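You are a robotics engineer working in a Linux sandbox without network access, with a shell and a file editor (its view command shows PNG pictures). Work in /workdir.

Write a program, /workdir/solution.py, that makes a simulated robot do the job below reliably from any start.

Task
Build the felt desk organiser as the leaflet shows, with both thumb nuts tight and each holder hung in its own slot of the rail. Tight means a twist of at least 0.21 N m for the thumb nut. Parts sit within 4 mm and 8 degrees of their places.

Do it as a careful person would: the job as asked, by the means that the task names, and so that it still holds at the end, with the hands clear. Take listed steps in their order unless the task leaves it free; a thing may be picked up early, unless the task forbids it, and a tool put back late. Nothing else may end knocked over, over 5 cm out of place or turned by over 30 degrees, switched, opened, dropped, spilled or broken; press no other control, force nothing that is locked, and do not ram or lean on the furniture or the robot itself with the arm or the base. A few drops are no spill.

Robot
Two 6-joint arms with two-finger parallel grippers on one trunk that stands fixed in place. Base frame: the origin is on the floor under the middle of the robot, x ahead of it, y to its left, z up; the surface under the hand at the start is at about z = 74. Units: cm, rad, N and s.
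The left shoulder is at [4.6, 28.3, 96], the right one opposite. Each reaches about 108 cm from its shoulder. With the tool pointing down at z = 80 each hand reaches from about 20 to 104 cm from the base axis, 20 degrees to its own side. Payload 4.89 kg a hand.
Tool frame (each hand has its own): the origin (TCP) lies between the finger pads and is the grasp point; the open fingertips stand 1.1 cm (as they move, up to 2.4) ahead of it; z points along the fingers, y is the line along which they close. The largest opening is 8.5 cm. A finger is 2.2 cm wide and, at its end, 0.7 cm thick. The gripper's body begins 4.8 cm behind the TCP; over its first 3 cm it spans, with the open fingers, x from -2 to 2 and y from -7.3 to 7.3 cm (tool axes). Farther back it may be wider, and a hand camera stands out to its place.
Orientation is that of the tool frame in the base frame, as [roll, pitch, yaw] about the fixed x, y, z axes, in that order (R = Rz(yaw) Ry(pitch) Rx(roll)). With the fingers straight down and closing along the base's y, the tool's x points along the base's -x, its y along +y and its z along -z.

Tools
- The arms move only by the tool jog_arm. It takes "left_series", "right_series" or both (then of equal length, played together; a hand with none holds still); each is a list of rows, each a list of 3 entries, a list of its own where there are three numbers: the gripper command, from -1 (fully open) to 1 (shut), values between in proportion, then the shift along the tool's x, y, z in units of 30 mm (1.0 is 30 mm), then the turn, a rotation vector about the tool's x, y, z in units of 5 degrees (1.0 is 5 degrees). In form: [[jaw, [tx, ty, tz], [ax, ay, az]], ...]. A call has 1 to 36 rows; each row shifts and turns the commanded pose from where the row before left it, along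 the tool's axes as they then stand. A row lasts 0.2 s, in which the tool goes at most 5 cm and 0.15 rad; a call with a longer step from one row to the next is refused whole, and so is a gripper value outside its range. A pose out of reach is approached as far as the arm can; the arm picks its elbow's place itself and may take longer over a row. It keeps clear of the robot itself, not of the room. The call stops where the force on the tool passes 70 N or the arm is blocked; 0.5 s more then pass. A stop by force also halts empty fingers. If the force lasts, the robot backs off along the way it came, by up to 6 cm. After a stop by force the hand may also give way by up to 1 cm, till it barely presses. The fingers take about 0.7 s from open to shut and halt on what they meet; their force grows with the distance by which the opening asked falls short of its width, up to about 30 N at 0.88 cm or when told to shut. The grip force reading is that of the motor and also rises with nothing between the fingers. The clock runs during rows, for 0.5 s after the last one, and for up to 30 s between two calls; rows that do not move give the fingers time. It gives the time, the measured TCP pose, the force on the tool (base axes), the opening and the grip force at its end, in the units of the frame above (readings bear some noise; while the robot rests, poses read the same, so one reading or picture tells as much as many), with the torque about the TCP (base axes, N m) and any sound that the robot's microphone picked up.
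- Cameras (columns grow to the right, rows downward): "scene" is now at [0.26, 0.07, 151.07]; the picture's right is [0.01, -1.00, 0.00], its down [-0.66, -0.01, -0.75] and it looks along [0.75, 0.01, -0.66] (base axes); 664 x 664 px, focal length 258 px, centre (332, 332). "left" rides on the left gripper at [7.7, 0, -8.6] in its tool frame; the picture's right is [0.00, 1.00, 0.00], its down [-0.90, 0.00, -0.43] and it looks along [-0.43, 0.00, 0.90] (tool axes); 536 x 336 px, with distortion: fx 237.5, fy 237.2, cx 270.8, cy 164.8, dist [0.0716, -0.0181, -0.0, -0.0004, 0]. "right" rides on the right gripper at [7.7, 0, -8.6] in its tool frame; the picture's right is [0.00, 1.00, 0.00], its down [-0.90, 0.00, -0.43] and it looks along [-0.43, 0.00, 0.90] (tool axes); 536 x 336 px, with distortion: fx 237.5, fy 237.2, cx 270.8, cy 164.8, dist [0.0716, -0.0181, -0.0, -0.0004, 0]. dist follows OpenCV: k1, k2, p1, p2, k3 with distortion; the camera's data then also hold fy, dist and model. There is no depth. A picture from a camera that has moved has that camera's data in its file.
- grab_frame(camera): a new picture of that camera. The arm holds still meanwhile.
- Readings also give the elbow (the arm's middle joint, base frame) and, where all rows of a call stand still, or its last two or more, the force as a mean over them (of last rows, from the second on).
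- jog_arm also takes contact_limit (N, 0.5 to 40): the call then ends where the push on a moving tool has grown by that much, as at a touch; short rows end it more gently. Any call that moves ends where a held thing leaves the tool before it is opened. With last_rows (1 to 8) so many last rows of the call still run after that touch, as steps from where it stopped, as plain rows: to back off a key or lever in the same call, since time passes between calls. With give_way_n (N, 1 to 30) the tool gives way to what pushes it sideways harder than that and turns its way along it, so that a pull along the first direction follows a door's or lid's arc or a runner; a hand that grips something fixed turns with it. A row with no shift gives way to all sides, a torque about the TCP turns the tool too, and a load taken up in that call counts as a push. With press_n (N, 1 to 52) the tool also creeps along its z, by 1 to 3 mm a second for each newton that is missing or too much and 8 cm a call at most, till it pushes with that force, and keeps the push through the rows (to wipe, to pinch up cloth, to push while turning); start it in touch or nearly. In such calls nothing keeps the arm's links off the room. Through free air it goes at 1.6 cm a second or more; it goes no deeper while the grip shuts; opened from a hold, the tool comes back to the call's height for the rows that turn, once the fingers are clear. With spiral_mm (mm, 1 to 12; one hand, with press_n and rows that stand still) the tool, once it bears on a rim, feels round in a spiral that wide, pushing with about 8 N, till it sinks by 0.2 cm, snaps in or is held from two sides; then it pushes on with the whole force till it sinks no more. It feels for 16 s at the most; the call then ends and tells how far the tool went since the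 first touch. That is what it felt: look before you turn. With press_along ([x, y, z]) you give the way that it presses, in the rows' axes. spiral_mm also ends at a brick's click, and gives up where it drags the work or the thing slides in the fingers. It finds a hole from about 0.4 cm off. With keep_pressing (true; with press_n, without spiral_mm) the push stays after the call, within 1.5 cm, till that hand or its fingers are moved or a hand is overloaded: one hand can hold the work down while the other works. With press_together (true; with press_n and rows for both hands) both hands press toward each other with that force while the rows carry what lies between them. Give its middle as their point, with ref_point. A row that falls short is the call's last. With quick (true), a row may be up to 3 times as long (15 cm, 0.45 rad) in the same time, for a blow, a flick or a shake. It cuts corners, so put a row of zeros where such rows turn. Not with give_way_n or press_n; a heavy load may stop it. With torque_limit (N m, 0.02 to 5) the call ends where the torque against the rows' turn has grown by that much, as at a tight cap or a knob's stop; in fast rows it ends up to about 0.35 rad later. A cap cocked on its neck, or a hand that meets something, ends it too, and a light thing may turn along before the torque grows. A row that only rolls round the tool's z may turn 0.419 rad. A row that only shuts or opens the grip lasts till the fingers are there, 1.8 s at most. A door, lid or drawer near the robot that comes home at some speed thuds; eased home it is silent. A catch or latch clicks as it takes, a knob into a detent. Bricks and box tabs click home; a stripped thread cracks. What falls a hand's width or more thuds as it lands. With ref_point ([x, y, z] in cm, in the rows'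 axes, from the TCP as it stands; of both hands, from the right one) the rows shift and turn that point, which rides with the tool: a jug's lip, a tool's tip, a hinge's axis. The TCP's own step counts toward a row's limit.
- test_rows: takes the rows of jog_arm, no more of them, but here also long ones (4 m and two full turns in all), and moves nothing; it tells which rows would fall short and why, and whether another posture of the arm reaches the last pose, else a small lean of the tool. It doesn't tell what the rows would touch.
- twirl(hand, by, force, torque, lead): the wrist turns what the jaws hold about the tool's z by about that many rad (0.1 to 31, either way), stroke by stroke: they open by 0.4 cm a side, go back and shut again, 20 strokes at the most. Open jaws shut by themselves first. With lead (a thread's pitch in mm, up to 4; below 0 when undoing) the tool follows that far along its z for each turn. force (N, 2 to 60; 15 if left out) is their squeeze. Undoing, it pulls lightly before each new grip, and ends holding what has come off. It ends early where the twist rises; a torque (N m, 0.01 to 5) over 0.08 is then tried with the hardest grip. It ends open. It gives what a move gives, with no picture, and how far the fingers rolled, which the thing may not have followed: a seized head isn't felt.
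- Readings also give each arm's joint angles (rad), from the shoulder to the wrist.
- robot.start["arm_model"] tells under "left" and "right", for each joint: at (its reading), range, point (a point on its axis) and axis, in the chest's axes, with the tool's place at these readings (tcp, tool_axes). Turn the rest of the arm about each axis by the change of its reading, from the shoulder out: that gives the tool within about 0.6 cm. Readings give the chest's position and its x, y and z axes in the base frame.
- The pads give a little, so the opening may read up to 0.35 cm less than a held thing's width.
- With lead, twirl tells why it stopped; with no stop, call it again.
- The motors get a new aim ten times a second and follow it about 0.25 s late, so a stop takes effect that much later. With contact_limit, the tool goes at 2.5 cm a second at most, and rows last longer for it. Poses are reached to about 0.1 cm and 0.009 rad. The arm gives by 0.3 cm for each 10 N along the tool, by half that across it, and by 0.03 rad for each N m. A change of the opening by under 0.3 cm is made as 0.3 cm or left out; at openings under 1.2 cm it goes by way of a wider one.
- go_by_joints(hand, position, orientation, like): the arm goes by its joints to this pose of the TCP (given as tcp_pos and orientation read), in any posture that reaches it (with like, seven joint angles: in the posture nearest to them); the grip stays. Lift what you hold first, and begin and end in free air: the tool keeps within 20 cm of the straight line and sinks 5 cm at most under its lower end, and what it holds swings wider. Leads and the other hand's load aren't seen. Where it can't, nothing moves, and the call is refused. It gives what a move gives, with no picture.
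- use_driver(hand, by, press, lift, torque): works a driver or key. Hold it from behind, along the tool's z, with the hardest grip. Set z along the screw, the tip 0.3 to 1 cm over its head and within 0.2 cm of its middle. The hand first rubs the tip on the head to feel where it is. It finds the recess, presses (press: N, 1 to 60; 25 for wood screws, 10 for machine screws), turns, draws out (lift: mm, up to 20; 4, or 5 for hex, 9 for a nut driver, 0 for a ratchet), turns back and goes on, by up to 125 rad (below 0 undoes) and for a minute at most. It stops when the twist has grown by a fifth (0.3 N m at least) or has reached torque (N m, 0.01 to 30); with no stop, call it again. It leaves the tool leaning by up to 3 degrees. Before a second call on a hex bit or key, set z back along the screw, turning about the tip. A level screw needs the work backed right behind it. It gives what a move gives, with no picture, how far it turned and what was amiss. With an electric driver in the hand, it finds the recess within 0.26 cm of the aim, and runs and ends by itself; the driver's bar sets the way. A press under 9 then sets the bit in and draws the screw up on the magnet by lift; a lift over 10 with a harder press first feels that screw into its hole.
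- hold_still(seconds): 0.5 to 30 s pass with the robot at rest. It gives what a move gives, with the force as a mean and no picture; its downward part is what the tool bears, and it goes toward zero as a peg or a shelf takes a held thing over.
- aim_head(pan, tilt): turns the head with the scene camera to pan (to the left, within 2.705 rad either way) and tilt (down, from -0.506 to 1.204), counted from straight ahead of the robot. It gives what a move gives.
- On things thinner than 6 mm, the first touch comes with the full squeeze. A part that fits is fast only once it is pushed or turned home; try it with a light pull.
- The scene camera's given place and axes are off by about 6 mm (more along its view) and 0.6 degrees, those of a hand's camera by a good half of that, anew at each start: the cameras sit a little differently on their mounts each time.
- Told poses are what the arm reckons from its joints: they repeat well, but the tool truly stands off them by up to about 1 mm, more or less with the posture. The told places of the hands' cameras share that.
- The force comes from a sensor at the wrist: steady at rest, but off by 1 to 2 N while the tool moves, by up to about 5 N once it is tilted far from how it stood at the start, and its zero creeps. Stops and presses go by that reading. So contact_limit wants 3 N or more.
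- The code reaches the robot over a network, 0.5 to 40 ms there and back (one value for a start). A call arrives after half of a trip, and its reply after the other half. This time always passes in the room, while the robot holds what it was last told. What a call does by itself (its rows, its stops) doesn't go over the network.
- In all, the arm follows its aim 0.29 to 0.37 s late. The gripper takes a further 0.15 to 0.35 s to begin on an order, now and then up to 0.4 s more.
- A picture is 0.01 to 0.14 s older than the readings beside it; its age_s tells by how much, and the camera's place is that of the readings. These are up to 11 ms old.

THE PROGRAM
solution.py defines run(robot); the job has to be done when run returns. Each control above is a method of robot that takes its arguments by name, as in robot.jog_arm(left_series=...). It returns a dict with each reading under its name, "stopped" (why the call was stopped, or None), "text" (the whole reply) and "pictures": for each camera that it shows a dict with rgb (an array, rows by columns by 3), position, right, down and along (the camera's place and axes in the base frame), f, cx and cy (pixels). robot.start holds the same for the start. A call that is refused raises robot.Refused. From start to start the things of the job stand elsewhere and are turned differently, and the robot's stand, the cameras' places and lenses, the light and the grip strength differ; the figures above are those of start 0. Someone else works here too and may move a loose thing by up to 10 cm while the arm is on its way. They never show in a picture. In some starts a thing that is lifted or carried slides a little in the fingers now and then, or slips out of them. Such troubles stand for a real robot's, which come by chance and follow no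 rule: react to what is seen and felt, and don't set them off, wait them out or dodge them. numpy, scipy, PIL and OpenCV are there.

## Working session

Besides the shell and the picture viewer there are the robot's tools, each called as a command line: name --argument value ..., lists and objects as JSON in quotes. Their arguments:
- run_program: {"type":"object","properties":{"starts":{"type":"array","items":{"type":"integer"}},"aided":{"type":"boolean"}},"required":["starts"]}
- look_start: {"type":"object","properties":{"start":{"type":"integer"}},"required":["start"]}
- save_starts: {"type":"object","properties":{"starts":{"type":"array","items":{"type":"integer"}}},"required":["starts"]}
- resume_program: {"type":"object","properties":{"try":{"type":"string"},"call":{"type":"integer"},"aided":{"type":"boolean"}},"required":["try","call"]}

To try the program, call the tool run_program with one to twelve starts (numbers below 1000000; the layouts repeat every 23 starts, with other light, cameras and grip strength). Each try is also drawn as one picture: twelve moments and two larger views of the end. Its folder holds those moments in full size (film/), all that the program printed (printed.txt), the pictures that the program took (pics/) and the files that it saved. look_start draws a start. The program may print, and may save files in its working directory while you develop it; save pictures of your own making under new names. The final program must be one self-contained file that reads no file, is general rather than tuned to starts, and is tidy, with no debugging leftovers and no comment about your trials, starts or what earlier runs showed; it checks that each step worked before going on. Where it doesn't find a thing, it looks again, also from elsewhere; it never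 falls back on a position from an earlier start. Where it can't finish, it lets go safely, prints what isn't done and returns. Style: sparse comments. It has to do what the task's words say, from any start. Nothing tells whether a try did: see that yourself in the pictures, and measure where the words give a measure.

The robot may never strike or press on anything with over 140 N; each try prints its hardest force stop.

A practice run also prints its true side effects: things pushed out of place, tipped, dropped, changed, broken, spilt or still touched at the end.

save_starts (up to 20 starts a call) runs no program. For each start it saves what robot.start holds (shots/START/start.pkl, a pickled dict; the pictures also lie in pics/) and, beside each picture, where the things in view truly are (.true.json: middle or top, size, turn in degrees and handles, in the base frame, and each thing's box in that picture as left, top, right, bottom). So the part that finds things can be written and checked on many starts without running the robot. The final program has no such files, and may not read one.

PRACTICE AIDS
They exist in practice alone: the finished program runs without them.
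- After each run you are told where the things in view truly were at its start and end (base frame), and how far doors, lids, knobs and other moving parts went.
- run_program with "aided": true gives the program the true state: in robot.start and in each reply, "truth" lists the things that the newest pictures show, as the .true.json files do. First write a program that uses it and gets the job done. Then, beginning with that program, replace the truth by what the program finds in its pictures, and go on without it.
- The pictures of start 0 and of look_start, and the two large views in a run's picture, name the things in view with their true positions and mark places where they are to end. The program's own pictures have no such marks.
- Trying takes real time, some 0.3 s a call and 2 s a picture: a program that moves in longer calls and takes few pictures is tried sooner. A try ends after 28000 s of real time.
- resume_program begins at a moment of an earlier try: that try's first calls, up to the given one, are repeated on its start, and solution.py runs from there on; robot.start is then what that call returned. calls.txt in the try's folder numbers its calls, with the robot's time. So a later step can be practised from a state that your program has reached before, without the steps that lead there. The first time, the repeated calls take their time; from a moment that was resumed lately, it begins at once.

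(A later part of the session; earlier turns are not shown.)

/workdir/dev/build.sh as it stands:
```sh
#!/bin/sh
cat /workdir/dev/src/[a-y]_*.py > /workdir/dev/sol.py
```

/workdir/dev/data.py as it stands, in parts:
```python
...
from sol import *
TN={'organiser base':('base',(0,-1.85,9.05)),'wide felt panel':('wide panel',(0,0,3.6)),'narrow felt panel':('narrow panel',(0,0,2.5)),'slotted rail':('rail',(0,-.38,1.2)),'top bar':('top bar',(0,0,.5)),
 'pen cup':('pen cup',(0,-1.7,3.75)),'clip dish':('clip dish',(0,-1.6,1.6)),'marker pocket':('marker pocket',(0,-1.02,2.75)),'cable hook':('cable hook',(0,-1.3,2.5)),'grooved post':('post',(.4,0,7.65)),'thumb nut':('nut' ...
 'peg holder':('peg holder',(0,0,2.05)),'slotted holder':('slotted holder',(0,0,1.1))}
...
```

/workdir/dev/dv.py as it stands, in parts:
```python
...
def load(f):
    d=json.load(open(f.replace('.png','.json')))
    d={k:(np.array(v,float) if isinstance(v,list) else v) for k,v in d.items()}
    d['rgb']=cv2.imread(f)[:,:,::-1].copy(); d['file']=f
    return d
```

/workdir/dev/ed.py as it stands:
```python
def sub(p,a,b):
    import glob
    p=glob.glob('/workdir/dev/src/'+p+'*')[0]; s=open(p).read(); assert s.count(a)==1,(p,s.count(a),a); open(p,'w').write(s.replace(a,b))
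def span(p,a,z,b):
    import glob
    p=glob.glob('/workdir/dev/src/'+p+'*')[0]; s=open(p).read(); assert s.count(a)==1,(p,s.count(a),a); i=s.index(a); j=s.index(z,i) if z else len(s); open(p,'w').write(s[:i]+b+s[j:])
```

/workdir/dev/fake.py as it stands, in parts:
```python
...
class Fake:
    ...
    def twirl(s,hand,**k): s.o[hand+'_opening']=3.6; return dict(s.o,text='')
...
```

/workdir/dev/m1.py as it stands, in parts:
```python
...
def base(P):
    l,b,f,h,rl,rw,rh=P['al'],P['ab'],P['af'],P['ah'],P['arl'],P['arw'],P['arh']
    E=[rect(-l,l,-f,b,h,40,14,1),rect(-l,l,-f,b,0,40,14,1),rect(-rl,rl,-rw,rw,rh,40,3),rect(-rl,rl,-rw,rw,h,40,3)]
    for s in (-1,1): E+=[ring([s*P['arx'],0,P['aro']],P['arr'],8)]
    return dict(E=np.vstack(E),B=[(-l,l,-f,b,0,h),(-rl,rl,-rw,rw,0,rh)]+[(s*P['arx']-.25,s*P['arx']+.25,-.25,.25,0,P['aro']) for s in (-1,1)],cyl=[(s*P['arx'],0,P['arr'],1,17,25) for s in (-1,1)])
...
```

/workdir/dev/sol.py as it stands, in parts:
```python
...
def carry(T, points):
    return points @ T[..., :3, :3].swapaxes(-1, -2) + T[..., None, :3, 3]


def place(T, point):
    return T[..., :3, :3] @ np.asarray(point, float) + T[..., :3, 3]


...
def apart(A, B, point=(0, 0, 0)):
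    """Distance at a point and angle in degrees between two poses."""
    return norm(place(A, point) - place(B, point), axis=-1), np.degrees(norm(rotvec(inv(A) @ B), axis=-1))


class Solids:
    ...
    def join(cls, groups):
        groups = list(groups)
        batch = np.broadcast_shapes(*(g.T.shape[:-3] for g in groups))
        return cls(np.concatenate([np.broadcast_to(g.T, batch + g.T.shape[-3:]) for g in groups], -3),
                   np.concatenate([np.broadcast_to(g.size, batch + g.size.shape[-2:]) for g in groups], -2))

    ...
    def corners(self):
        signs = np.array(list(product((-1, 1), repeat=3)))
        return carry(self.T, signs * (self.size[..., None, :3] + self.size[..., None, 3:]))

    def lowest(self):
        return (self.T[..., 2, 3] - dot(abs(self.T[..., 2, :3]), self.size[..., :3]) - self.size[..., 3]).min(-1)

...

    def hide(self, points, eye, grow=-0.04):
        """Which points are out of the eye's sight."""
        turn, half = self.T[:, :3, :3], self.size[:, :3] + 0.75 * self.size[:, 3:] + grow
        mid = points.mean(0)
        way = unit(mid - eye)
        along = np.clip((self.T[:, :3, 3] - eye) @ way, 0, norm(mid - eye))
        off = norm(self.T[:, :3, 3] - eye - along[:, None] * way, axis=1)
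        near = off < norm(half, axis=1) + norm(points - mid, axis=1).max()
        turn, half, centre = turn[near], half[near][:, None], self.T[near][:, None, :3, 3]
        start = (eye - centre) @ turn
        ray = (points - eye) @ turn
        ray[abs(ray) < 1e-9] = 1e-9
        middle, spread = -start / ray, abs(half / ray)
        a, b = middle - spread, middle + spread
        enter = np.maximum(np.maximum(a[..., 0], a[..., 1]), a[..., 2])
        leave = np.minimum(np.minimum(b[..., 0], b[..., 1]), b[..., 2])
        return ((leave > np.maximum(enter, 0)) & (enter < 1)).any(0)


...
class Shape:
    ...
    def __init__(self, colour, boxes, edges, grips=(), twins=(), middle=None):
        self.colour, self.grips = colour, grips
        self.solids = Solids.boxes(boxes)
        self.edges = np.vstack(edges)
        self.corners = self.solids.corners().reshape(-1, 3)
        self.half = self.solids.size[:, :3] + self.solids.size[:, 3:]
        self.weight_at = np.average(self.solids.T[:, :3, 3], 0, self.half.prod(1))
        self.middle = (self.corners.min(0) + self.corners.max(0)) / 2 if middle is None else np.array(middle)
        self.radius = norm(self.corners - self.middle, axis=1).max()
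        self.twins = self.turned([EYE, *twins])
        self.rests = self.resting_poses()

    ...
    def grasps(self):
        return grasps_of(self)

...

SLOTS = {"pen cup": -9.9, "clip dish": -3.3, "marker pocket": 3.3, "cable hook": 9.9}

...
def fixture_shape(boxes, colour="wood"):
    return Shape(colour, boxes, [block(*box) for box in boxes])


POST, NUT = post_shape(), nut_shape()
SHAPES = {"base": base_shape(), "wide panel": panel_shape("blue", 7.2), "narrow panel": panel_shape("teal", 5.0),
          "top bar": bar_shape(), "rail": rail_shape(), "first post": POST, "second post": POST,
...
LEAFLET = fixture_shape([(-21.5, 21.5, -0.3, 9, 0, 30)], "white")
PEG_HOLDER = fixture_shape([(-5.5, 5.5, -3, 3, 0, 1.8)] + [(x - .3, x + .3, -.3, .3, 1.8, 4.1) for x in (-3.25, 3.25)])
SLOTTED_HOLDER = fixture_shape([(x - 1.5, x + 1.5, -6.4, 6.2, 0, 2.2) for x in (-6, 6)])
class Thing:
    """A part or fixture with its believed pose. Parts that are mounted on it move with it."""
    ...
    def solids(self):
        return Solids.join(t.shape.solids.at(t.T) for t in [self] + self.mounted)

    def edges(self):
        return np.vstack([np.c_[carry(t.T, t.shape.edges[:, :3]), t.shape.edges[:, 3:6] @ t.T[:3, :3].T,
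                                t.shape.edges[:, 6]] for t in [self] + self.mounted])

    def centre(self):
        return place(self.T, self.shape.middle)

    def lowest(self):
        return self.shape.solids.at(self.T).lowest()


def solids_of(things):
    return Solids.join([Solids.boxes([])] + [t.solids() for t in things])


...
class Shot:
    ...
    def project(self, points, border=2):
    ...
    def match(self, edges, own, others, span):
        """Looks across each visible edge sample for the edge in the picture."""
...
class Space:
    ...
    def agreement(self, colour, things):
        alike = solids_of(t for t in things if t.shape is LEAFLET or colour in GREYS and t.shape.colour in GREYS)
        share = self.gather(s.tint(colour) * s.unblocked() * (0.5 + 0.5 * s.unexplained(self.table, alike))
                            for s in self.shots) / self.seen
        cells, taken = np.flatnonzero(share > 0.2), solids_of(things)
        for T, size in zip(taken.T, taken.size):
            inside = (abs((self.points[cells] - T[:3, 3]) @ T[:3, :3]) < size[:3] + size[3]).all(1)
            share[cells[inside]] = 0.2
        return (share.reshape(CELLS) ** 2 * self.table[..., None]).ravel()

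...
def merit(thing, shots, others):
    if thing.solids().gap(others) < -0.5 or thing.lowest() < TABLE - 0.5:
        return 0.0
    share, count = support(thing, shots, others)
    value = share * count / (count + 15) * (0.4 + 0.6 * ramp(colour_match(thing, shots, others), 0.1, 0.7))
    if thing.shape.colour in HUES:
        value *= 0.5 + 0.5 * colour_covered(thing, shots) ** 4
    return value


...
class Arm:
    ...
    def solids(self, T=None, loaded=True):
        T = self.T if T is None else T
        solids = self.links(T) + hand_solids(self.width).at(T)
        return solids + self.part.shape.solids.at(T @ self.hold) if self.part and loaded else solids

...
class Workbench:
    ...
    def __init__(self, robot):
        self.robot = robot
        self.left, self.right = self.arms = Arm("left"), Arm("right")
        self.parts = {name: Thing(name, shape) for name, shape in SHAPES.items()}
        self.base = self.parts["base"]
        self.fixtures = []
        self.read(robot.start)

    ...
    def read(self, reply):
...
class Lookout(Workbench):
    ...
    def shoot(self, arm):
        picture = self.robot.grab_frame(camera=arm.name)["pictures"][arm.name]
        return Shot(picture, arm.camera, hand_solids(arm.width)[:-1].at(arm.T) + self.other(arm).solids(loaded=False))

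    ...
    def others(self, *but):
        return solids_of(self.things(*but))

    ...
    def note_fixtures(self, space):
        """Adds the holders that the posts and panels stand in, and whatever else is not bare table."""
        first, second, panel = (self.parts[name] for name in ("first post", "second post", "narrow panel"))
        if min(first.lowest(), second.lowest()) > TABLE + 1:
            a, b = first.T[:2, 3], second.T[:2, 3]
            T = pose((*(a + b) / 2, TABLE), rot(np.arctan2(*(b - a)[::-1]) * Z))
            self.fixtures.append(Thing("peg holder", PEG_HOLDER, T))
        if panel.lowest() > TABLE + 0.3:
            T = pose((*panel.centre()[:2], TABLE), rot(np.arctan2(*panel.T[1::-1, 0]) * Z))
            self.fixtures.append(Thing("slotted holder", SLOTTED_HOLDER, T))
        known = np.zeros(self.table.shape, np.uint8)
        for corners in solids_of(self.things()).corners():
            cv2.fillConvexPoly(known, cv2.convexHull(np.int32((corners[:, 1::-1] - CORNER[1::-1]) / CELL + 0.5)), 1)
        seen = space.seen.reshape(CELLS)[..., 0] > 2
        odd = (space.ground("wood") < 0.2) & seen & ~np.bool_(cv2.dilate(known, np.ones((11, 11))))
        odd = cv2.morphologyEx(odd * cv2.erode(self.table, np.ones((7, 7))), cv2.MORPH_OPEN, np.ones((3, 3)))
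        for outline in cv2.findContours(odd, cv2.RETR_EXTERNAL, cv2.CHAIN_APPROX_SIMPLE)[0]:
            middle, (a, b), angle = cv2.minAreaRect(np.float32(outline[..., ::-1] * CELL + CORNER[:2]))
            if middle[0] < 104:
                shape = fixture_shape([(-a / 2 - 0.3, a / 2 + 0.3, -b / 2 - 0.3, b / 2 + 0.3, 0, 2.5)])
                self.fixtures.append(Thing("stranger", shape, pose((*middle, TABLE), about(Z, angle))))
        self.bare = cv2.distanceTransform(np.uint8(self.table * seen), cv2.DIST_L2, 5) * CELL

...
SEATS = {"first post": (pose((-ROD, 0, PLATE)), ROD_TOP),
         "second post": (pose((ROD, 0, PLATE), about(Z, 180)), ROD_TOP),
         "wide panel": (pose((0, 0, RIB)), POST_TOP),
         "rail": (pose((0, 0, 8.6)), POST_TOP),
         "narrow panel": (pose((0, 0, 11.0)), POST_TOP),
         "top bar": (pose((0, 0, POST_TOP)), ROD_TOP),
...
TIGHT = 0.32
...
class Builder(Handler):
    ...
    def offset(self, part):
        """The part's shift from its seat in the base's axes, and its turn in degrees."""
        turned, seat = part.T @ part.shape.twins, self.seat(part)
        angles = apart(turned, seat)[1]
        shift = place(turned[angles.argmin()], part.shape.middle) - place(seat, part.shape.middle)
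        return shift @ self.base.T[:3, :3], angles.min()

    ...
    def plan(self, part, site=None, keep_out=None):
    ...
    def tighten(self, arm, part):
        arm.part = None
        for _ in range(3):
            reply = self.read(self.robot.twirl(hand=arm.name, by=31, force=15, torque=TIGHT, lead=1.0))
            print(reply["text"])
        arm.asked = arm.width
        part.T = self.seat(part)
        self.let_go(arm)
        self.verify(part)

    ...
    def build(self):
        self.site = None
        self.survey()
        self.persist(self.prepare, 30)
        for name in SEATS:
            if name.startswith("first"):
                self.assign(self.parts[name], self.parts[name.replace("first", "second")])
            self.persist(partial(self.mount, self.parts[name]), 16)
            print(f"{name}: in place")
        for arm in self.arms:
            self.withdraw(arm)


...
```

```bash
cd /workdir/dev; cat > z_debug.py <<'E'


# ---- development only ----
import pickle, traceback, time, builtins
RESUME = None
LOG = open("log.txt", "w") if __name__ != "sol" else None
TN={'organiser base':('base',(0,-1.85,9.05)),'wide felt panel':('wide panel',(0,0,3.6)),'narrow felt panel':('narrow panel',(0,0,2.5)),'slotted rail':('rail',(0,-.38,1.2)),'top bar':('top bar',(0,0,.5)),
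 'pen cup':('pen cup',(0,-1.7,3.75)),'clip dish':('clip dish',(0,-1.6,1.6)),'marker pocket':('marker pocket',(0,-1.02,2.75)),'cable hook':('cable hook',(0,-1.3,2.5)),'grooved post':('post',(.4,0,7.65)),'thumb nut':('nut',(0,0,.8))}
def r_(v, n=2): return np.round(np.asarray(v, float), n).tolist()
class Proxy:
    def __init__(s, robot): s.r, s.n, s.start, s.Refused, s.truth, s.clock = robot, 0, robot.start, robot.Refused, None, 0
    def __getattr__(s, name):
        def call(**k):
            o = getattr(s.r, name)(**k); s.n += 1; s.clock = o.get("clock", s.clock)
            if name == "grab_frame": s.truth = o.get("truth"); return o
            who = [f.name for f in traceback.extract_stack()[:-1] if f.name not in ("jog", "call", "persist", "build", "run", "w", "advance", "mount")][-3:]
            hs = [h for h in ("left", "right") if h + "_series" in k or k.get("hand") == h]
            LOG.write(f"  {s.n} t{s.clock:.0f} {'/'.join(who)} " + " ".join(f"{h[0]} p{r_(o[h+'_tcp_pos'])} F{r_(o[h+'_ft_force'],1)} M{r_(o[h+'_moment'])} w{o[h+'_opening']}" for h in hs)
                      + (f" STOP {o['stopped']}" if o["stopped"] else "") + (f" HEARD {o['heard']}" if o.get("heard") else "") + "\n"); LOG.flush()
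            if name == "twirl": LOG.write("TWIRL " + o["text"][:500].replace("\n", " | ") + "\n")
            return o
        return call
def log(*a):
    LOG.write(f"# {PROXY.n} " + " ".join(map(str, a)) + "\n"); LOG.flush()
def print(*a):
    log("PRINT", *a); builtins.print(PROXY.n, *a)
def vs_truth(part):
    out = ""
    key = part.name.split()[-1] if part.shape in (POST, NUT) else part.name
    c = [(t, place(part.T, TN[t["name"]][1]) - t["centre"]) for t in PROXY.truth or [] if TN.get(t["name"], [0])[0] == key]
    if c:
        t, e = min(c, key=lambda x: norm(x[1]))
        out = f" err{r_(e)} yaw{np.degrees(np.arctan2(part.T[1,0],part.T[0,0])):.1f}/{t['yaw']} tilt{np.degrees(np.arccos(min(1,part.T[2,2]))):.1f}/{t['tilt']}"
    return out
def overlay(shots, things, others, centre, name, size):
    ims = []
    for shot in shots[-6:]:
        half = int(np.clip(size * 237 / norm(shot.eye - centre), 40, 170)); sc = 200 / half
        o = shot.project(np.array([centre], float))[0][0].round() - half
        im = cv2.warpAffine((255 * (shot.image / 255) ** .7).astype("uint8"), np.array([[sc, 0, -o[0] * sc], [0, sc, -o[1] * sc]], float), (400, 400), flags=cv2.INTER_CUBIC)
        for t in things:
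            f = shot.match(t.edges(), t.solids(), others + solids_of([x for x in things if x is not t]), 1.5)
            if f is not None:
                for q, off, g in zip((shot.project(f[0])[0] - o) * sc, f[2], f[3]):
                    cv2.circle(im, (int(q[0] * 16), int(q[1] * 16)), 16, (0, 255, 0) if g > 6 and abs(off) < .8 else (255, 0, 255), -1, cv2.LINE_AA, 4)
        ims.append(im[::-1, ::-1] if shot.R[2, 1] > 0 else im)
    if ims: cv2.imwrite(f"ov_{PROXY.n:04d}_{name.replace(' ', '_')}.jpg", np.hstack(ims)[:, :, ::-1])
class Debug(Builder):
    def refit(s, part, shots, with_base=False, doubt=None):
        T0, B0 = part.T, s.base.T
        v = super().refit(part, shots, with_base, doubt)
        extra = f" base moved {r_(s.base.T[:3,3]-B0[:3,3])} {apart(B0,s.base.T)[1]:.2f}deg{vs_truth(s.base)} off {r_(s.offset(part)[0])} {s.offset(part)[1]:.1f}" if with_base else ""
        log(f"refit {part.name} n{len(shots)} merit {v:.2f} moved {r_(part.centre()-place(T0,part.shape.middle))} {apart(T0,part.T)[1]:.1f}deg{vs_truth(part)}{extra}")
        overlay(shots, [part] + [s.base] * with_base, s.others(part, *[s.base] * with_base), part.centre(), part.name, part.shape.radius + 3)
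        return v
    def confirm(s, part, leaning=False):
        ok = super().confirm(part, leaning)
        log(f"confirm {part.name} {ok} leaning {leaning} at {r_(part.centre(),1)} merit {merit(part, part.shots[:2], s.others(part)):.2f}{vs_truth(part)}")
        overlay(part.shots[:2], [part], s.others(part), part.centre(), "c_" + part.name, part.shape.radius + 3)
        return ok
    def advance(s, plan):
        if plan.step:
            arm, g, act, _ = plan.step; T = plan.part.T @ plan.grasps.T[g]
            log(f"plan {plan.part.name} {arm.name} {act} cost {plan.cost:.1f} tool z{r_(T[:3,2])} x{r_(T[:3,0])} at {r_(plan.grasps.T[g][:3,3],1)}")
        return super().advance(plan)
    def survey(s):
        if RESUME:
            st = pickle.load(open(RESUME, "rb")); PROXY.n = st["n"]
            for n, (T, lost) in st["parts"].items(): s.parts[n].T, s.parts[n].lost = T, lost
            s.base.mounted = [s.parts[n] for n in st["mounted"]]
            s.fixtures = [Thing(n, {"leaflet": LEAFLET, "peg holder": PEG_HOLDER, "slotted holder": SLOTTED_HOLDER}.get(n) or fixture_shape(b), T) for n, T, b in st["fixtures"]]
            s.table, s.bare, s.site = st["table"], st["bare"], st["site"]
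            for a, (e, w, asked, part, hold, span) in zip(s.arms, st["arms"]):
                a.camera.error, a.camera.wood, a.asked, a.part, a.hold, a.span = e, w, asked, s.parts.get(part), hold, span
            return
        super().survey()
        log("survey", [(t.name, r_(t.centre(), 0)) for t in s.fixtures], [r_(a.camera.error, 3) for a in s.arms])
        for p in s.parts.values(): log(f"  {p.name} {r_(p.centre(),1)} merit {merit(p, p.shots, s.others(p)):.2f}{vs_truth(p)}")
    def persist(s, step, rounds):
        def w():
            pickle.dump(dict(n=PROXY.n, parts={n: (p.T, p.lost) for n, p in s.parts.items()}, mounted=[p.name for p in s.base.mounted], table=s.table, bare=s.bare.astype("f2"), site=s.site,
                             fixtures=[(t.name, t.T, [tuple(np.c_[t.shape.corners.min(0), t.shape.corners.max(0)].ravel())]) for t in s.fixtures],
                             arms=[(a.camera.error, a.camera.wood, a.asked, a.part and a.part.name, a.hold, a.span) for a in s.arms]), open(f"st_{PROXY.n:04d}.pkl", "wb"))
            return step()
        return super().persist(w, rounds)
_Builder, _run = Builder, run
def run(robot):
    global PROXY, Builder
    PROXY, Builder = Proxy(robot), Debug
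    t0, c0 = time.time(), time.process_time()
    try: _run(PROXY)
    except Exception: log(traceback.format_exc()); builtins.print(traceback.format_exc()[-900:])
    builtins.print(f"calls {PROXY.n} clock {PROXY.clock:.0f} wall {time.time()-t0:.0f} cpu {time.process_time()-c0:.0f}")
E
cat > dbg.sh <<'E'
#!/bin/sh
# dbg.sh [state.pkl] : development build into solution.py
sh /workdir/dev/build.sh; cat /workdir/dev/sol.py /workdir/dev/z_debug.py > /workdir/solution.py
[ -n "$1" ] && sed -i "s|^RESUME = None|RESUME = '/workdir/runs/$1'|" /workdir/solution.py
python -m py_compile /workdir/solution.py
E
python - <<'E'
from ed import *
sub('g_','''            reply = self.read(self.robot.twirl(hand=arm.name, by=31, force=15, torque=TIGHT, lead=1.0))
            print(reply["text"])
''','''            reply = self.read(self.robot.twirl(hand=arm.name, by=31, force=15, torque=TIGHT, lead=1.0))
''')
sub('g_','''            self.persist(partial(self.mount, self.parts[name]), 16)
            print(f"{name}: in place")
''','''            self.persist(partial(self.mount, self.parts[name]), 16)
''')
sub('g_','''        self.persist(self.prepare, 30)
        for name in SEATS:
''','''        if not self.base.mounted:
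            self.persist(self.prepare, 30)
        for name in SEATS:
            if self.parts[name] in self.base.mounted:
                continue
''')
E
sh dbg.sh
```

```text
(no output)
```

run_program --starts '[0]' --aided true

```text
start 0: the program ran to its end; ended at 1105 s after 489 calls; force stops 0; side effects: none; picture: runs/011_start0/film.png
truly, at the start (base frame, cm): organiser base middle [88.2, -3.3, 83.0], turned -99.0 degrees; grooved post middle [94.9, -28.8, 83.4], turned -97.0 degrees; grooved post middle [94.1, -35.3, 83.4], turned -97.0 degrees; wide felt panel middle [87.8, 37.0, 78.4], turned 3.0 degrees; narrow felt panel middle [88.0, 32.6, 77.3], turned 3.0 degrees; slotted rail middle [88.2, 27.7, 76.0], turned 3.0 degrees; top bar middle [78.8, 20.4, 74.5], turned 0.0 degrees; pen cup middle [77.5, -34.7, 77.7], turned -103.0 degrees; clip dish middle [70.0, 12.1, 75.6], turned 168.0 degrees; marker pocket middle [67.9, -16.9, 76.7], turned 174.0 degrees; cable hook middle [69.3, 3.2, 76.5], turned -14.0 degrees; thumb nut middle [63.9, -31.2, 74.8], turned 176.0 degrees; thumb nut middle [73.2, -5.2, 74.8], turned 82.0 degrees; peg holder middle [94.5, -31.9, 76.0], turned -97.0 degrees; slotted holder middle [88.0, 32.6, 75.1], turned -87.0 degrees
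truly, at the end (base frame, cm): organiser base middle [79.4, -1.2, 83.0], turned -90.0 degrees; grooved post middle [94.9, -28.8, 83.4], turned -97.0 degrees; grooved post middle [94.1, -35.3, 83.4], turned -97.0 degrees; wide felt panel middle [87.8, 37.0, 78.4], turned 3.0 degrees; narrow felt panel middle [88.0, 32.6, 77.3], turned 3.0 degrees; slotted rail middle [88.2, 27.7, 76.0], turned 3.0 degrees; top bar middle [88.4, 20.2, 74.5], turned 0.0 degrees; pen cup middle [77.5, -34.7, 77.7], turned -103.0 degrees; clip dish middle [70.0, 12.1, 75.6], turned 168.0 degrees; marker pocket middle [67.9, -16.9, 76.7], turned 174.0 degrees; cable hook middle [69.3, 3.2, 76.5], turned -14.0 degrees; thumb nut middle [66.0, -6.6, 74.8], turned -176.0 degrees; leaflet middle [113.5, -5.0, 87.3], turned -99.0 degrees; peg holder middle [94.5, -31.9, 76.0], turned -97.0 degrees
65 the first post is not where it was
81 the first post is not where it was
152 the first post was not found
211 the first post was not found
279 the first post was not found
354 the left arm fell short
361 the first post was not where the fingers came down
421 the first post was not found
489 the first post was not found
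489 too many attempts
calls 489 clock 1105 wall 1205 cpu 257
```

```bash
cd /workdir/runs/011_start0; ls | head -30 | tr '\n' ' '; sed -n 14,110p log.txt | cut -c1-210
```

```text
calls.txt film film.png log.txt ov_0030_second_nut.jpg ov_0033_second_nut.jpg ov_0040_second_nut.jpg ov_0050_base.jpg ov_0061_base.jpg ov_0065_first_post.jpg ov_0078_c_first_post.jpg ov_0081_first_post.jpg ov_0096_c_first_post.jpg ov_0100_c_first_post.jpg ov_0152_c_first_post.jpg ov_0156_c_first_post.jpg ov_0211_c_first_post.jpg ov_0224_c_first_post.jpg ov_0279_c_first_post.jpg ov_0292_c_first_post.jpg ov_0297_c_first_post.jpg ov_0357_first_post.jpg ov_0360_first_post.jpg ov_0459_c_first_post.jpg ov_0489_c_first_post.jpg pics printed.txt solution.py st_0026.pkl st_0044.pkl   25 t42 overview/look_from/travel r p[70.82, -37.18, 105.47] F[0.2, 0.3, -0.7] M[-0.02, 0.01, 0.0] w8.53
# 26 survey [('leaflet', [115.0, -4.0, 85.0]), ('leaflet', [113.0, -72.0, 85.0]), ('peg holder', [95.0, -32.0, 76.0]), ('slotted holder', [88.0, 33.0, 75.0]), ('stranger', [88.0, -71.0, 75.0]), ('stranger', [84
# 26   base [88.2, -3.2, 74.4] merit 0.83 err[0.0, 0.08, 0.05] yaw-98.6/-99.0 tilt0.0/0
# 26   wide panel [87.6, 37.2, 78.2] merit 0.00 err[-0.17, 0.23, -0.17] yaw2.9/3.0 tilt0.0/0
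# 26   narrow panel [87.9, 32.7, 77.2] merit 0.00 err[-0.13, 0.1, -0.09] yaw2.9/3.0 tilt0.0/0
# 26   top bar [78.7, 20.5, 74.5] merit 0.79 err[-0.09, 0.12, -0.0] yaw179.7/0.0 tilt0.0/0
# 26   rail [88.1, 27.8, 76.0] merit 0.00 err[-0.1, 0.13, -0.01] yaw2.9/3.0 tilt0.0/0
# 26   first post [94.2, -35.3, 83.4] merit 0.00 err[0.07, 0.02, -0.0] yaw-96.1/-97.0 tilt0.0/0
# 26   second post [94.9, -28.8, 83.4] merit 0.00 err[0.02, -0.0, 0.02] yaw-96.5/-97.0 tilt0.0/0
# 26   pen cup [77.2, -34.6, 77.7] merit 0.76 err[0.04, -0.02, 0.05] yaw-103.4/-103.0 tilt0.0/0
# 26   clip dish [69.9, 12.6, 75.6] merit 0.73 err[-0.14, 0.09, 0.0] yaw168.0/168.0 tilt0.0/0
# 26   marker pocket [67.9, -16.6, 76.8] merit 0.71 err[-0.03, -0.02, 0.05] yaw174.4/174.0 tilt0.0/0
# 26   cable hook [69.2, 2.9, 76.5] merit 0.77 err[-0.05, 0.09, -0.0] yaw-14.0/-14.0 tilt0.0/0
# 26   first nut [63.9, -31.3, 74.8] merit 0.77 err[0.02, -0.06, -0.0] yaw-107.3/176.0 tilt0.0/0
# 26   second nut [73.1, -5.2, 74.8] merit 0.80 err[-0.06, 0.0, -0.0] yaw105.4/82.0 tilt0.0/0
# 26 plan second nut left set down cost 6.4 tool z[-0.0, -0.0, -1.0] x[0.26, -0.96, -0.0] at [0.0, 0.0, 2.8]
  27 t74 take/withdraw/travel r p[49.96, -41.83, 110.06] F[0.6, 0.4, -0.9] M[-0.03, 0.08, 0.0] w8.53
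  28 t78 prepare/take/travel l p[73.11, -5.24, 86.92] F[0.3, 0.5, 0.1] M[-0.08, 0.03, 0.0] w8.53
  29 t80 prepare/take/jaws l p[73.11, -5.23, 86.88] F[0.0, 0.3, -0.2] M[-0.04, -0.01, -0.01] w5.84
# 30 refit second nut n1 merit 0.57 moved [-0.06, 0.1, 0.0] 0.2deg err[-0.12, 0.11, 0.0] yaw105.1/82.0 tilt0.0/0
  31 t82 prepare/take/glide l p[73.11, -5.03, 81.89] F[0.1, 0.2, 0.3] M[-0.02, 0.0, -0.01] w5.84
  32 t85 prepare/take/glide l p[73.09, -5.14, 76.76] F[0.3, 0.2, 0.2] M[-0.02, 0.03, 0.0] w5.84
# 33 refit second nut n1 merit 0.51 moved [-0.01, -0.05, 0.0] 3.0deg err[-0.13, 0.06, 0.0] yaw108.1/82.0 tilt0.0/0
  34 t87 take/settle/glide l p[73.11, -5.17, 76.9] F[0.4, 0.6, 0.1] M[-0.08, 0.05, -0.01] w5.84
  35 t88 take/settle/glide l p[73.0, -5.13, 76.81] F[0.4, 0.3, 0.3] M[-0.06, 0.05, -0.01] w5.84
  36 t89 prepare/take/jaws l p[73.01, -5.12, 76.81] F[0.7, 0.9, 0.0] M[-0.13, 0.1, 0.0] w2.81
  37 t90 prepare/lift/glide l p[73.0, -5.09, 78.34] F[0.3, 0.2, -0.5] M[-0.03, 0.03, 0.0] w2.81
  38 t98 prepare/set_down/travel l p[67.79, -6.16, 79.44] F[0.7, 0.8, -0.5] M[-0.12, 0.1, -0.01] w2.81
  39 t102 prepare/set_down/travel l p[66.05, -6.56, 78.77] F[0.7, 0.7, -0.2] M[-0.09, 0.1, 0.01] w2.81
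# 40 refit second nut n1 merit 0.45 moved [0.09, 0.01, 0.08] 1.0deg err[0.04, 0.04, 0.03] yaw-149.5/-175.0 tilt1.0/0
  41 t104 prepare/set_down/glide l p[65.94, -6.43, 77.38] F[0.4, 0.0, 0.0] M[0.01, 0.04, 0.0] w2.81
  42 t106 prepare/set_down/glide l p[65.95, -6.51, 76.82] F[-0.1, 0.3, 0.9] M[-0.05, -0.04, 0.0] w2.81 STOP stopped in row 10 (left hand): the force on the tool changed by as much as was asked; the commanded po
  43 t108 set_down/let_go/jaws l p[65.95, -6.51, 76.82] F[0.0, 0.3, 0.5] M[-0.04, -0.01, 0.0] w3.6
  44 t110 let_go/back_off/glide l p[66.03, -6.48, 81.79] F[0.6, 0.7, -0.3] M[-0.09, 0.08, -0.01] w3.6
  45 t112 prepare/drag/jaws l p[66.04, -6.47, 81.77] F[0.2, 0.7, -0.5] M[-0.1, 0.03, -0.01] w4.0
  46 t119 prepare/drag/travel l p[88.08, 11.9, 84.15] F[-1.4, -0.4, -0.5] M[0.0, -0.2, 0.11] w4.0
  47 t121 prepare/drag/jaws r p[49.96, -41.83, 110.07] F[0.4, 0.1, -0.8] M[-0.01, 0.06, -0.01] w4.0
  48 t124 prepare/drag/travel r p[83.46, -18.8, 86.23] F[-0.8, 1.5, -1.1] M[-0.1, -0.21, -0.06] w4.0
# 50 refit base n2 merit 0.59 moved [0.03, -0.01, -0.0] 0.0deg err[0.03, 0.07, 0.05] yaw-98.6/-99.0 tilt0.0/0
  51 t128 prepare/drag/glide l p[91.67, 11.9, 80.72] F[-1.9, -0.9, 0.4] M[0.03, -0.14, 0.14] w4.0
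  52 t131 prepare/drag/glide r p[87.0, -18.91, 82.73] F[-0.3, 1.3, -0.9] M[-0.08, -0.14, -0.04] w4.0
  53 t133 prepare/drag/jaws l p[91.66, 11.83, 80.75] F[-1.5, -2.9, 0.2] M[-0.08, -0.19, 0.04] w0.56
  54 t134 prepare/drag/jaws r p[87.0, -18.9, 82.73] F[0.0, -1.3, -0.9] M[-0.12, -0.04, -0.06] w0.6
  55 t139 <module>/prepare/drag l p[80.49, 14.32, 80.69] F[4.0, -3.7, 0.5] M[-0.07, -0.22, 0.05] w0.6 r p[80.24, -16.8, 82.61] F[4.2, 2.1, -1.2] M[-0.04, -0.12, 0.01] w0.6
  56 t141 prepare/drag/jaws l p[80.5, 14.32, 80.68] F[-1.1, -0.3, -0.2] M[-0.02, -0.12, 0.07] w4.0
  57 t144 drag/back_off/glide l p[76.88, 14.34, 84.22] F[-1.6, -0.6, -0.2] M[0.02, -0.17, 0.09] w4.0
  58 t145 prepare/drag/jaws r p[80.17, -16.79, 82.72] F[-0.4, 1.9, -1.5] M[-0.14, -0.2, -0.1] w4.0
  59 t148 drag/back_off/glide r p[76.65, -16.86, 86.19] F[-0.1, 1.5, -1.5] M[-0.11, -0.17, -0.08] w4.0
# 61 refit base n2 merit 0.63 moved [0.24, 0.06, -0.0] 0.4deg err[0.04, 0.04, 0.05] yaw-90.1/-90.0 tilt0.0/0
# 61 plan first post right mount cost 2.8 tool z[0.7, -0.08, -0.71] x[-0.7, 0.08, -0.71] at [0.4, -1.8, 10.3]
  62 t153 take/withdraw/travel l p[49.69, 41.81, 109.97] F[0.1, 0.1, -0.6] M[0.0, 0.01, 0.0] w4.0
  63 t156 <module>/take/travel r p[86.08, -27.74, 93.21] F[-0.3, 1.4, -1.3] M[-0.11, -0.16, -0.05] w4.0
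  64 t157 <module>/take/jaws r p[86.08, -27.74, 93.22] F[-0.6, 1.3, -1.7] M[-0.11, -0.21, -0.04] w5.8
# 65 refit first post n1 merit 0.00 moved [-0.0, 0.0, 0.0] 0.0deg err[0.02, -0.0, 0.02] yaw-96.5/-97.0 tilt0.0/0
# 65 PRINT the first post is not where it was
  66 t159 close_ups/look_from/jaws r p[86.08, -27.74, 93.21] F[-0.3, 1.2, -1.5] M[-0.09, -0.16, -0.02] w8.48
  67 t161 close_ups/look_from/travel r p[90.49, -28.84, 97.56] F[0.1, 0.5, -1.4] M[-0.05, -0.03, 0.01] w8.48
  69 t165 close_ups/look_from/travel r p[94.15, -40.37, 94.94] F[0.1, -0.6, -0.8] M[0.14, 0.0, 0.02] w8.48
  71 t168 close_ups/look_from/travel r p[92.03, -21.29, 96.53] F[-0.3, 0.6, -0.5] M[-0.1, -0.07, 0.01] w8.48
  73 t171 close_ups/look_from/travel r p[81.91, -16.8, 88.01] F[0.0, 3.5, -0.5] M[-0.22, -0.03, -0.25] w8.48
  75 t175 close_ups/look_from/travel r p[90.07, -24.45, 90.9] F[0.1, 2.2, -0.7] M[-0.3, -0.02, -0.08] w8.48
  77 t180 close_ups/look_from/travel r p[89.25, -38.33, 95.14] F[0.3, 0.0, -1.3] M[0.16, -0.03, 0.08] w8.48
# 78 confirm first post True leaning False at [94.9, -28.8, 83.5] merit 0.50 err[-0.03, -0.05, 0.09] yaw83.6/-97.0 tilt180.0/0
# 78 plan first post right set down cost 8.7 tool z[0.86, -0.1, -0.5] x[-0.5, 0.06, -0.87] at [0.4, -1.7, 7.5]
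  79 t185 <module>/take/travel r p[84.6, -27.7, 88.62] F[-0.8, 1.4, -1.0] M[-0.05, -0.18, -0.05] w8.48
  80 t186 <module>/take/jaws r p[84.6, -27.7, 88.63] F[-0.6, 1.5, -1.0] M[-0.05, -0.17, -0.06] w5.8
# 81 refit first post n1 merit 0.00 moved [0.0, -0.0, 0.0] 0.0deg err[-0.03, -0.05, 0.09] yaw83.6/-97.0 tilt180.0/0
# 81 PRINT the first post is not where it was
  82 t188 close_ups/look_from/jaws r p[84.6, -27.7, 88.63] F[-0.8, 1.4, -1.0] M[-0.05, -0.18, -0.05] w8.48
  83 t191 close_ups/look_from/travel r p[90.48, -28.8, 97.5] F[-0.3, 0.7, -1.0] M[-0.09, -0.08, -0.02] w8.48
  85 t194 close_ups/look_from/travel r p[94.15, -40.34, 95.0] F[0.3, 0.0, -1.7] M[0.13, 0.04, 0.04] w8.48
  87 t198 close_ups/look_from/travel r p[91.82, -21.44, 96.54] F[0.0, 0.9, -0.7] M[-0.14, -0.02, -0.01] w8.48
  89 t200 close_ups/look_from/travel r p[81.89, -16.87, 87.99] F[-0.5, 2.9, -0.9] M[-0.22, -0.12, -0.15] w8.48
  91 t210 close_ups/withdraw/travel r p[50.0, -41.92, 110.14] F[0.5, 0.0, -1.4] M[0.0, 0.07, -0.01] w8.48
  92 t212 close_ups/look_from/jaws l p[49.77, 41.82, 110.0] F[0.0, 0.8, 0.0] M[-0.11, -0.01, 0.01] w8.53
  93 t218 close_ups/look_from/travel l p[94.11, 21.85, 82.52] F[-0.3, 0.4, -1.9] M[-0.11, -0.12, 0.03] w8.53
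  95 t223 close_ups/look_from/travel l p[97.04, 16.01, 84.66] F[-1.5, -0.1, 1.3] M[-0.12, -0.14, -0.04] w8.53
# 96 confirm first post False leaning False at [99.0, 17.4, 75.4] merit 0.03 err[4.06, 46.23, -8.0] yaw-103.9/-97.0 tilt90.0/0
  97 t234 close_ups/look_from/travel l p[96.31, 14.95, 84.97] F[0.1, 0.4, -1.9] M[-0.12, -0.04, 0.0] w8.53
  99 t241 close_ups/look_from/travel l p[94.51, 7.59, 85.91] F[-2.5, 0.2, 1.9] M[-0.18, -0.07, -0.05] w8.53
# 100 confirm first post False leaning True at [99.0, 9.5, 77.5] merit 0.07 err[4.11, 38.33, -5.92] yaw-26.3/-97.0 tilt107.9/0
  101 t246 overview/look_from/travel l p[70.97, 6.68, 105.82] F[-0.3, 0.4, -0.3] M[-0.05, -0.05, -0.01] w8.53
  103 t248 overview/look_from/travel l p[85.64, 3.16, 106.12] F[-0.9, -0.5, -0.2] M[0.04, -0.14, 0.04] w8.53
  105 t250 overview/look_from/travel l p[89.86, 25.98, 103.75] F[-0.5, 0.0, -0.6] M[0.0, -0.09, 0.01] w8.53
  107 t256 overview/look_from/travel l p[80.13, 24.11, 104.01] F[0.8, 0.9, -1.0] M[-0.12, 0.12, -0.01] w8.53
  109 t259 overview/look_from/travel l p[84.81, 27.25, 102.49] F[0.2, 0.4, -1.1] M[-0.06, 0.01, 0.0] w8.53
  111 t262 overview/look_from/travel l p[70.75, 29.22, 105.5] F[0.1, 0.7, -0.8] M[-0.09, -0.01, 0.0] w8.53
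  113 t265 overview/withdraw/travel l p[50.01, 42.0, 110.07] F[0.2, 0.7, -0.3] M[-0.1, 0.03, -0.01] w8.53
  114 t268 overview/look_from/travel r p[70.84, -14.51, 105.93] F[0.1, 0.5, -0.7] M[-0.07, -0.03, 0.01] w8.48
  116 t270 overview/look_from/travel r p[88.93, -10.12, 106.21] F[-0.4, 1.0, -0.8] M[-0.14, -0.1, -0.01] w8.48
  118 t272 overview/look_from/travel r p[89.82, -33.96, 103.75] F[0.0, 0.9, -0.5] M[-0.12, -0.02, 0.01] w8.48
  120 t277 overview/look_from/travel r p[80.15, -32.16, 103.91] F[1.2, -0.1, 0.5] M[0.02, 0.16, 0.0] w8.48
  122 t280 overview/look_from/travel r p[84.75, -35.16, 102.57] F[0.3, -0.1, -0.3] M[0.02, 0.03, 0.01] w8.48
  124 t284 overview/look_from/travel r p[70.83, -37.21, 105.48] F[-0.2, 0.9, -0.8] M[-0.11, -0.05, -0.01] w8.48
  126 t296 overview/withdraw/travel r p[49.91, -41.87, 110.02] F[0.9, 0.7, -0.5] M[-0.09, 0.13, -0.02] w8.48
  127 t300 overview/look_from/travel l p[70.92, 6.61, 105.54] F[0.2, 0.4, -0.5] M[-0.07, 0.0, 0.0] w8.53
  129 t301 overview/look_from/travel l p[85.68, 3.23, 106.23] F[-1.2, 0.1, -0.2] M[-0.03, -0.17, 0.01] w8.53
```

```bash
cd /workdir/dev; python - <<'E'
from ed import *
sub('a_','''    def hide(self, points''','''    def contain(self, points):
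        local = (points - self.T[:, None, :3, 3]) @ self.T[:, :3, :3]
        return (abs(local) < self.size[:, None, :3] + self.size[:, None, 3:]).all(2).any(0)

    def hide(self, points''')
sub('b_','''        self.half = self.solids.size[:, :3] + self.solids.size[:, 3:]
        self.weight_at = np.average(self.solids.T[:, :3, 3], 0, self.half.prod(1))
''','''        half, centres = self.solids.size[:, :3] + self.solids.size[:, 3:], self.solids.T[:, :3, 3]
        self.weight_at = np.average(centres, 0, half.prod(1))
        box = RNG.choice(len(half), 80, p=half.prod(1) / half.prod(1).sum())
        self.filling = centres[box] + half[box] * RNG.uniform(-1, 1, (80, 3))
''')
sub('c_',"    if thing.solids().gap(others) < -0.5 or thing.lowest() < TABLE - 0.5:","    if others.contain(carry(thing.T, thing.shape.filling)).mean() > 0.3 or thing.lowest() < TABLE - 0.5:")
span('c_',"        cells, taken = np.flatnonzero","        return (share.reshape",'''        cells = np.flatnonzero(share > 0.2)
        share[cells[solids_of(things).contain(self.points[cells])]] = 0.2
''')
E
sh dbg.sh 011_start0/st_0061.pkl; ls ../runs/011_start0/st*
```

```text
../runs/011_start0/st_0026.pkl
../runs/011_start0/st_0044.pkl
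../runs/011_start0/st_0061.pkl
../runs/011_start0/st_0078.pkl
../runs/011_start0/st_0354.pkl
```

resume_program --try "011_start0" --call 61 --aided true

```text
start 0: the program ran to its end; ended at 482 s after 168 calls; force stops 0; side effects: none; picture: runs/012_start0/film.png
truly, at the start (base frame, cm): organiser base middle [88.2, -3.3, 83.0], turned -99.0 degrees; grooved post middle [94.9, -28.8, 83.4], turned -97.0 degrees; grooved post middle [94.1, -35.3, 83.4], turned -97.0 degrees; wide felt panel middle [87.8, 37.0, 78.4], turned 3.0 degrees; narrow felt panel middle [88.0, 32.6, 77.3], turned 3.0 degrees; slotted rail middle [88.2, 27.7, 76.0], turned 3.0 degrees; top bar middle [78.8, 20.4, 74.5], turned 0.0 degrees; pen cup middle [77.5, -34.7, 77.7], turned -103.0 degrees; clip dish middle [70.0, 12.1, 75.6], turned 168.0 degrees; marker pocket middle [67.9, -16.9, 76.7], turned 174.0 degrees; cable hook middle [69.3, 3.2, 76.5], turned -14.0 degrees; thumb nut middle [63.9, -31.2, 74.8], turned 176.0 degrees; thumb nut middle [73.2, -5.2, 74.8], turned 82.0 degrees; peg holder middle [94.5, -31.9, 76.0], turned -97.0 degrees; slotted holder middle [88.0, 32.6, 75.1], turned -87.0 degrees
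truly, at the end (base frame, cm): organiser base middle [79.4, -1.2, 83.0], turned -90.0 degrees; grooved post middle [94.9, -28.8, 83.4], turned -97.0 degrees; grooved post middle [94.1, -35.3, 83.4], turned -97.0 degrees; wide felt panel middle [87.8, 37.0, 78.4], turned 3.0 degrees; narrow felt panel middle [88.0, 32.6, 77.3], turned 3.0 degrees; slotted rail middle [88.2, 27.7, 76.0], turned 3.0 degrees; top bar middle [78.8, 20.4, 74.5], turned 0.0 degrees; pen cup middle [77.5, -34.7, 77.7], turned -103.0 degrees; clip dish middle [70.0, 12.1, 75.6], turned 168.0 degrees; marker pocket middle [67.9, -16.9, 76.7], turned 174.0 degrees; cable hook middle [69.3, 3.2, 76.5], turned -14.0 degrees; thumb nut middle [63.9, -31.2, 74.8], turned 176.0 degrees; thumb nut middle [66.0, -6.6, 74.8], turned -176.0 degrees; peg holder middle [94.5, -31.9, 76.0], turned -97.0 degrees; leaflet middle [113.5, -5.0, 87.3], turned -99.0 degrees
69 the first post was not where the fingers came down
89 the first post was not where the fingers came down
109 the first post was not where the fingers came down
129 the first post was not where the fingers came down
149 the first post was not where the fingers came down
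169 the first post was not where the fingers came down
189 the first post was not where the fingers came down
209 the first post was not where the fingers came down
229 the first post was not where the fingers came down
229 too many attempts
calls 229 clock 482 wall 315 cpu 48
```

```bash
cd /workdir/runs/012_start0; sed -n 1,22p log.txt | cut -c1-210; python -c "
import cv2,numpy as np
cv2.imwrite('/workdir/view/a.png',np.hstack([cv2.imread(f) for f in ['ov_0065_first_post.jpg','ov_0068_first_post.jpg']]))"; ls pics | head -8
```

```text
# 61 plan first post right mount cost 2.8 tool z[0.7, -0.08, -0.71] x[-0.7, 0.08, -0.71] at [0.4, -1.8, 10.3]
  62 t154 take/withdraw/travel l p[49.77, 41.82, 109.98] F[0.0, 0.1, -0.4] M[-0.01, 0.0, -0.01] w4.0
  63 t156 <module>/take/travel r p[86.12, -27.77, 93.18] F[-0.6, 1.2, -1.4] M[-0.08, -0.2, -0.04] w4.0
  64 t158 <module>/take/jaws r p[86.11, -27.68, 93.14] F[-0.6, 1.8, -1.6] M[-0.15, -0.22, -0.1] w5.8
# 65 refit first post n1 merit 0.62 moved [-0.22, -0.05, -0.14] 4.4deg err[-0.2, -0.05, -0.12] yaw-100.8/-97.0 tilt0.0/0
  66 t160 <module>/take/glide r p[89.46, -27.86, 89.57] F[-0.6, 1.8, -1.0] M[-0.16, -0.14, -0.09] w5.8
  67 t163 <module>/take/glide r p[92.93, -28.56, 85.89] F[-1.1, 1.6, -0.6] M[-0.15, -0.19, -0.05] w5.8
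# 68 refit first post n1 merit 0.21 moved [-0.0, 0.0, -0.0] 0.0deg err[-0.2, -0.05, -0.12] yaw-100.8/-97.0 tilt0.0/0
  69 t165 take/back_off/glide r p[89.42, -27.91, 89.47] F[0.2, 1.8, -1.5] M[-0.16, -0.12, -0.12] w5.8
# 69 PRINT the first post was not where the fingers came down
  70 t167 close_ups/look_from/jaws r p[89.42, -27.92, 89.46] F[0.3, 1.8, -1.7] M[-0.17, -0.14, -0.12] w8.48
  71 t169 close_ups/look_from/travel r p[90.64, -26.87, 97.52] F[-0.2, 0.5, -0.7] M[-0.06, -0.05, 0.0] w8.48
  73 t174 close_ups/look_from/travel r p[93.95, -40.35, 95.05] F[0.1, 0.4, -1.1] M[0.04, 0.0, -0.01] w8.48
  75 t176 close_ups/look_from/travel r p[93.19, -45.3, 90.61] F[0.3, -0.6, -1.1] M[0.21, 0.01, 0.05] w8.48
  77 t182 close_ups/look_from/travel r p[84.94, -19.64, 93.04] F[-0.5, 2.1, -0.1] M[-0.19, -0.06, -0.06] w8.48
  79 t187 close_ups/look_from/travel r p[89.89, -25.04, 91.14] F[-0.8, 1.5, 0.0] M[-0.17, -0.1, 0.01] w8.48
  81 t192 close_ups/look_from/travel r p[89.11, -39.03, 95.29] F[0.5, 1.2, -1.0] M[0.0, 0.01, 0.02] w8.48
# 82 confirm first post True leaning False at [94.9, -28.8, 83.4] merit 0.73 err[-0.01, -0.05, 0.05] yaw-97.0/-97.0 tilt0.0/0
# 82 plan first post right mount cost 2.8 tool z[0.7, -0.09, -0.71] x[-0.7, 0.09, -0.71] at [0.4, -1.3, 9.8]
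  83 t196 <module>/take/travel r p[86.63, -27.86, 92.79] F[-1.1, 1.6, -1.2] M[-0.13, -0.23, -0.07] w8.48
  84 t198 <module>/take/jaws r p[86.63, -27.86, 92.8] F[-1.3, 1.8, -1.3] M[-0.15, -0.26, -0.08] w4.8
# 85 refit first post n1 merit 0.58 moved [-0.22, -0.02, -0.15] 4.2deg err[-0.23, -0.07, -0.1] yaw-101.2/-97.0 tilt0.0/0
079_right.json
079_right.png
084_right.json
084_right.png
087_right.json
087_right.png
092_right.json
092_right.png
```

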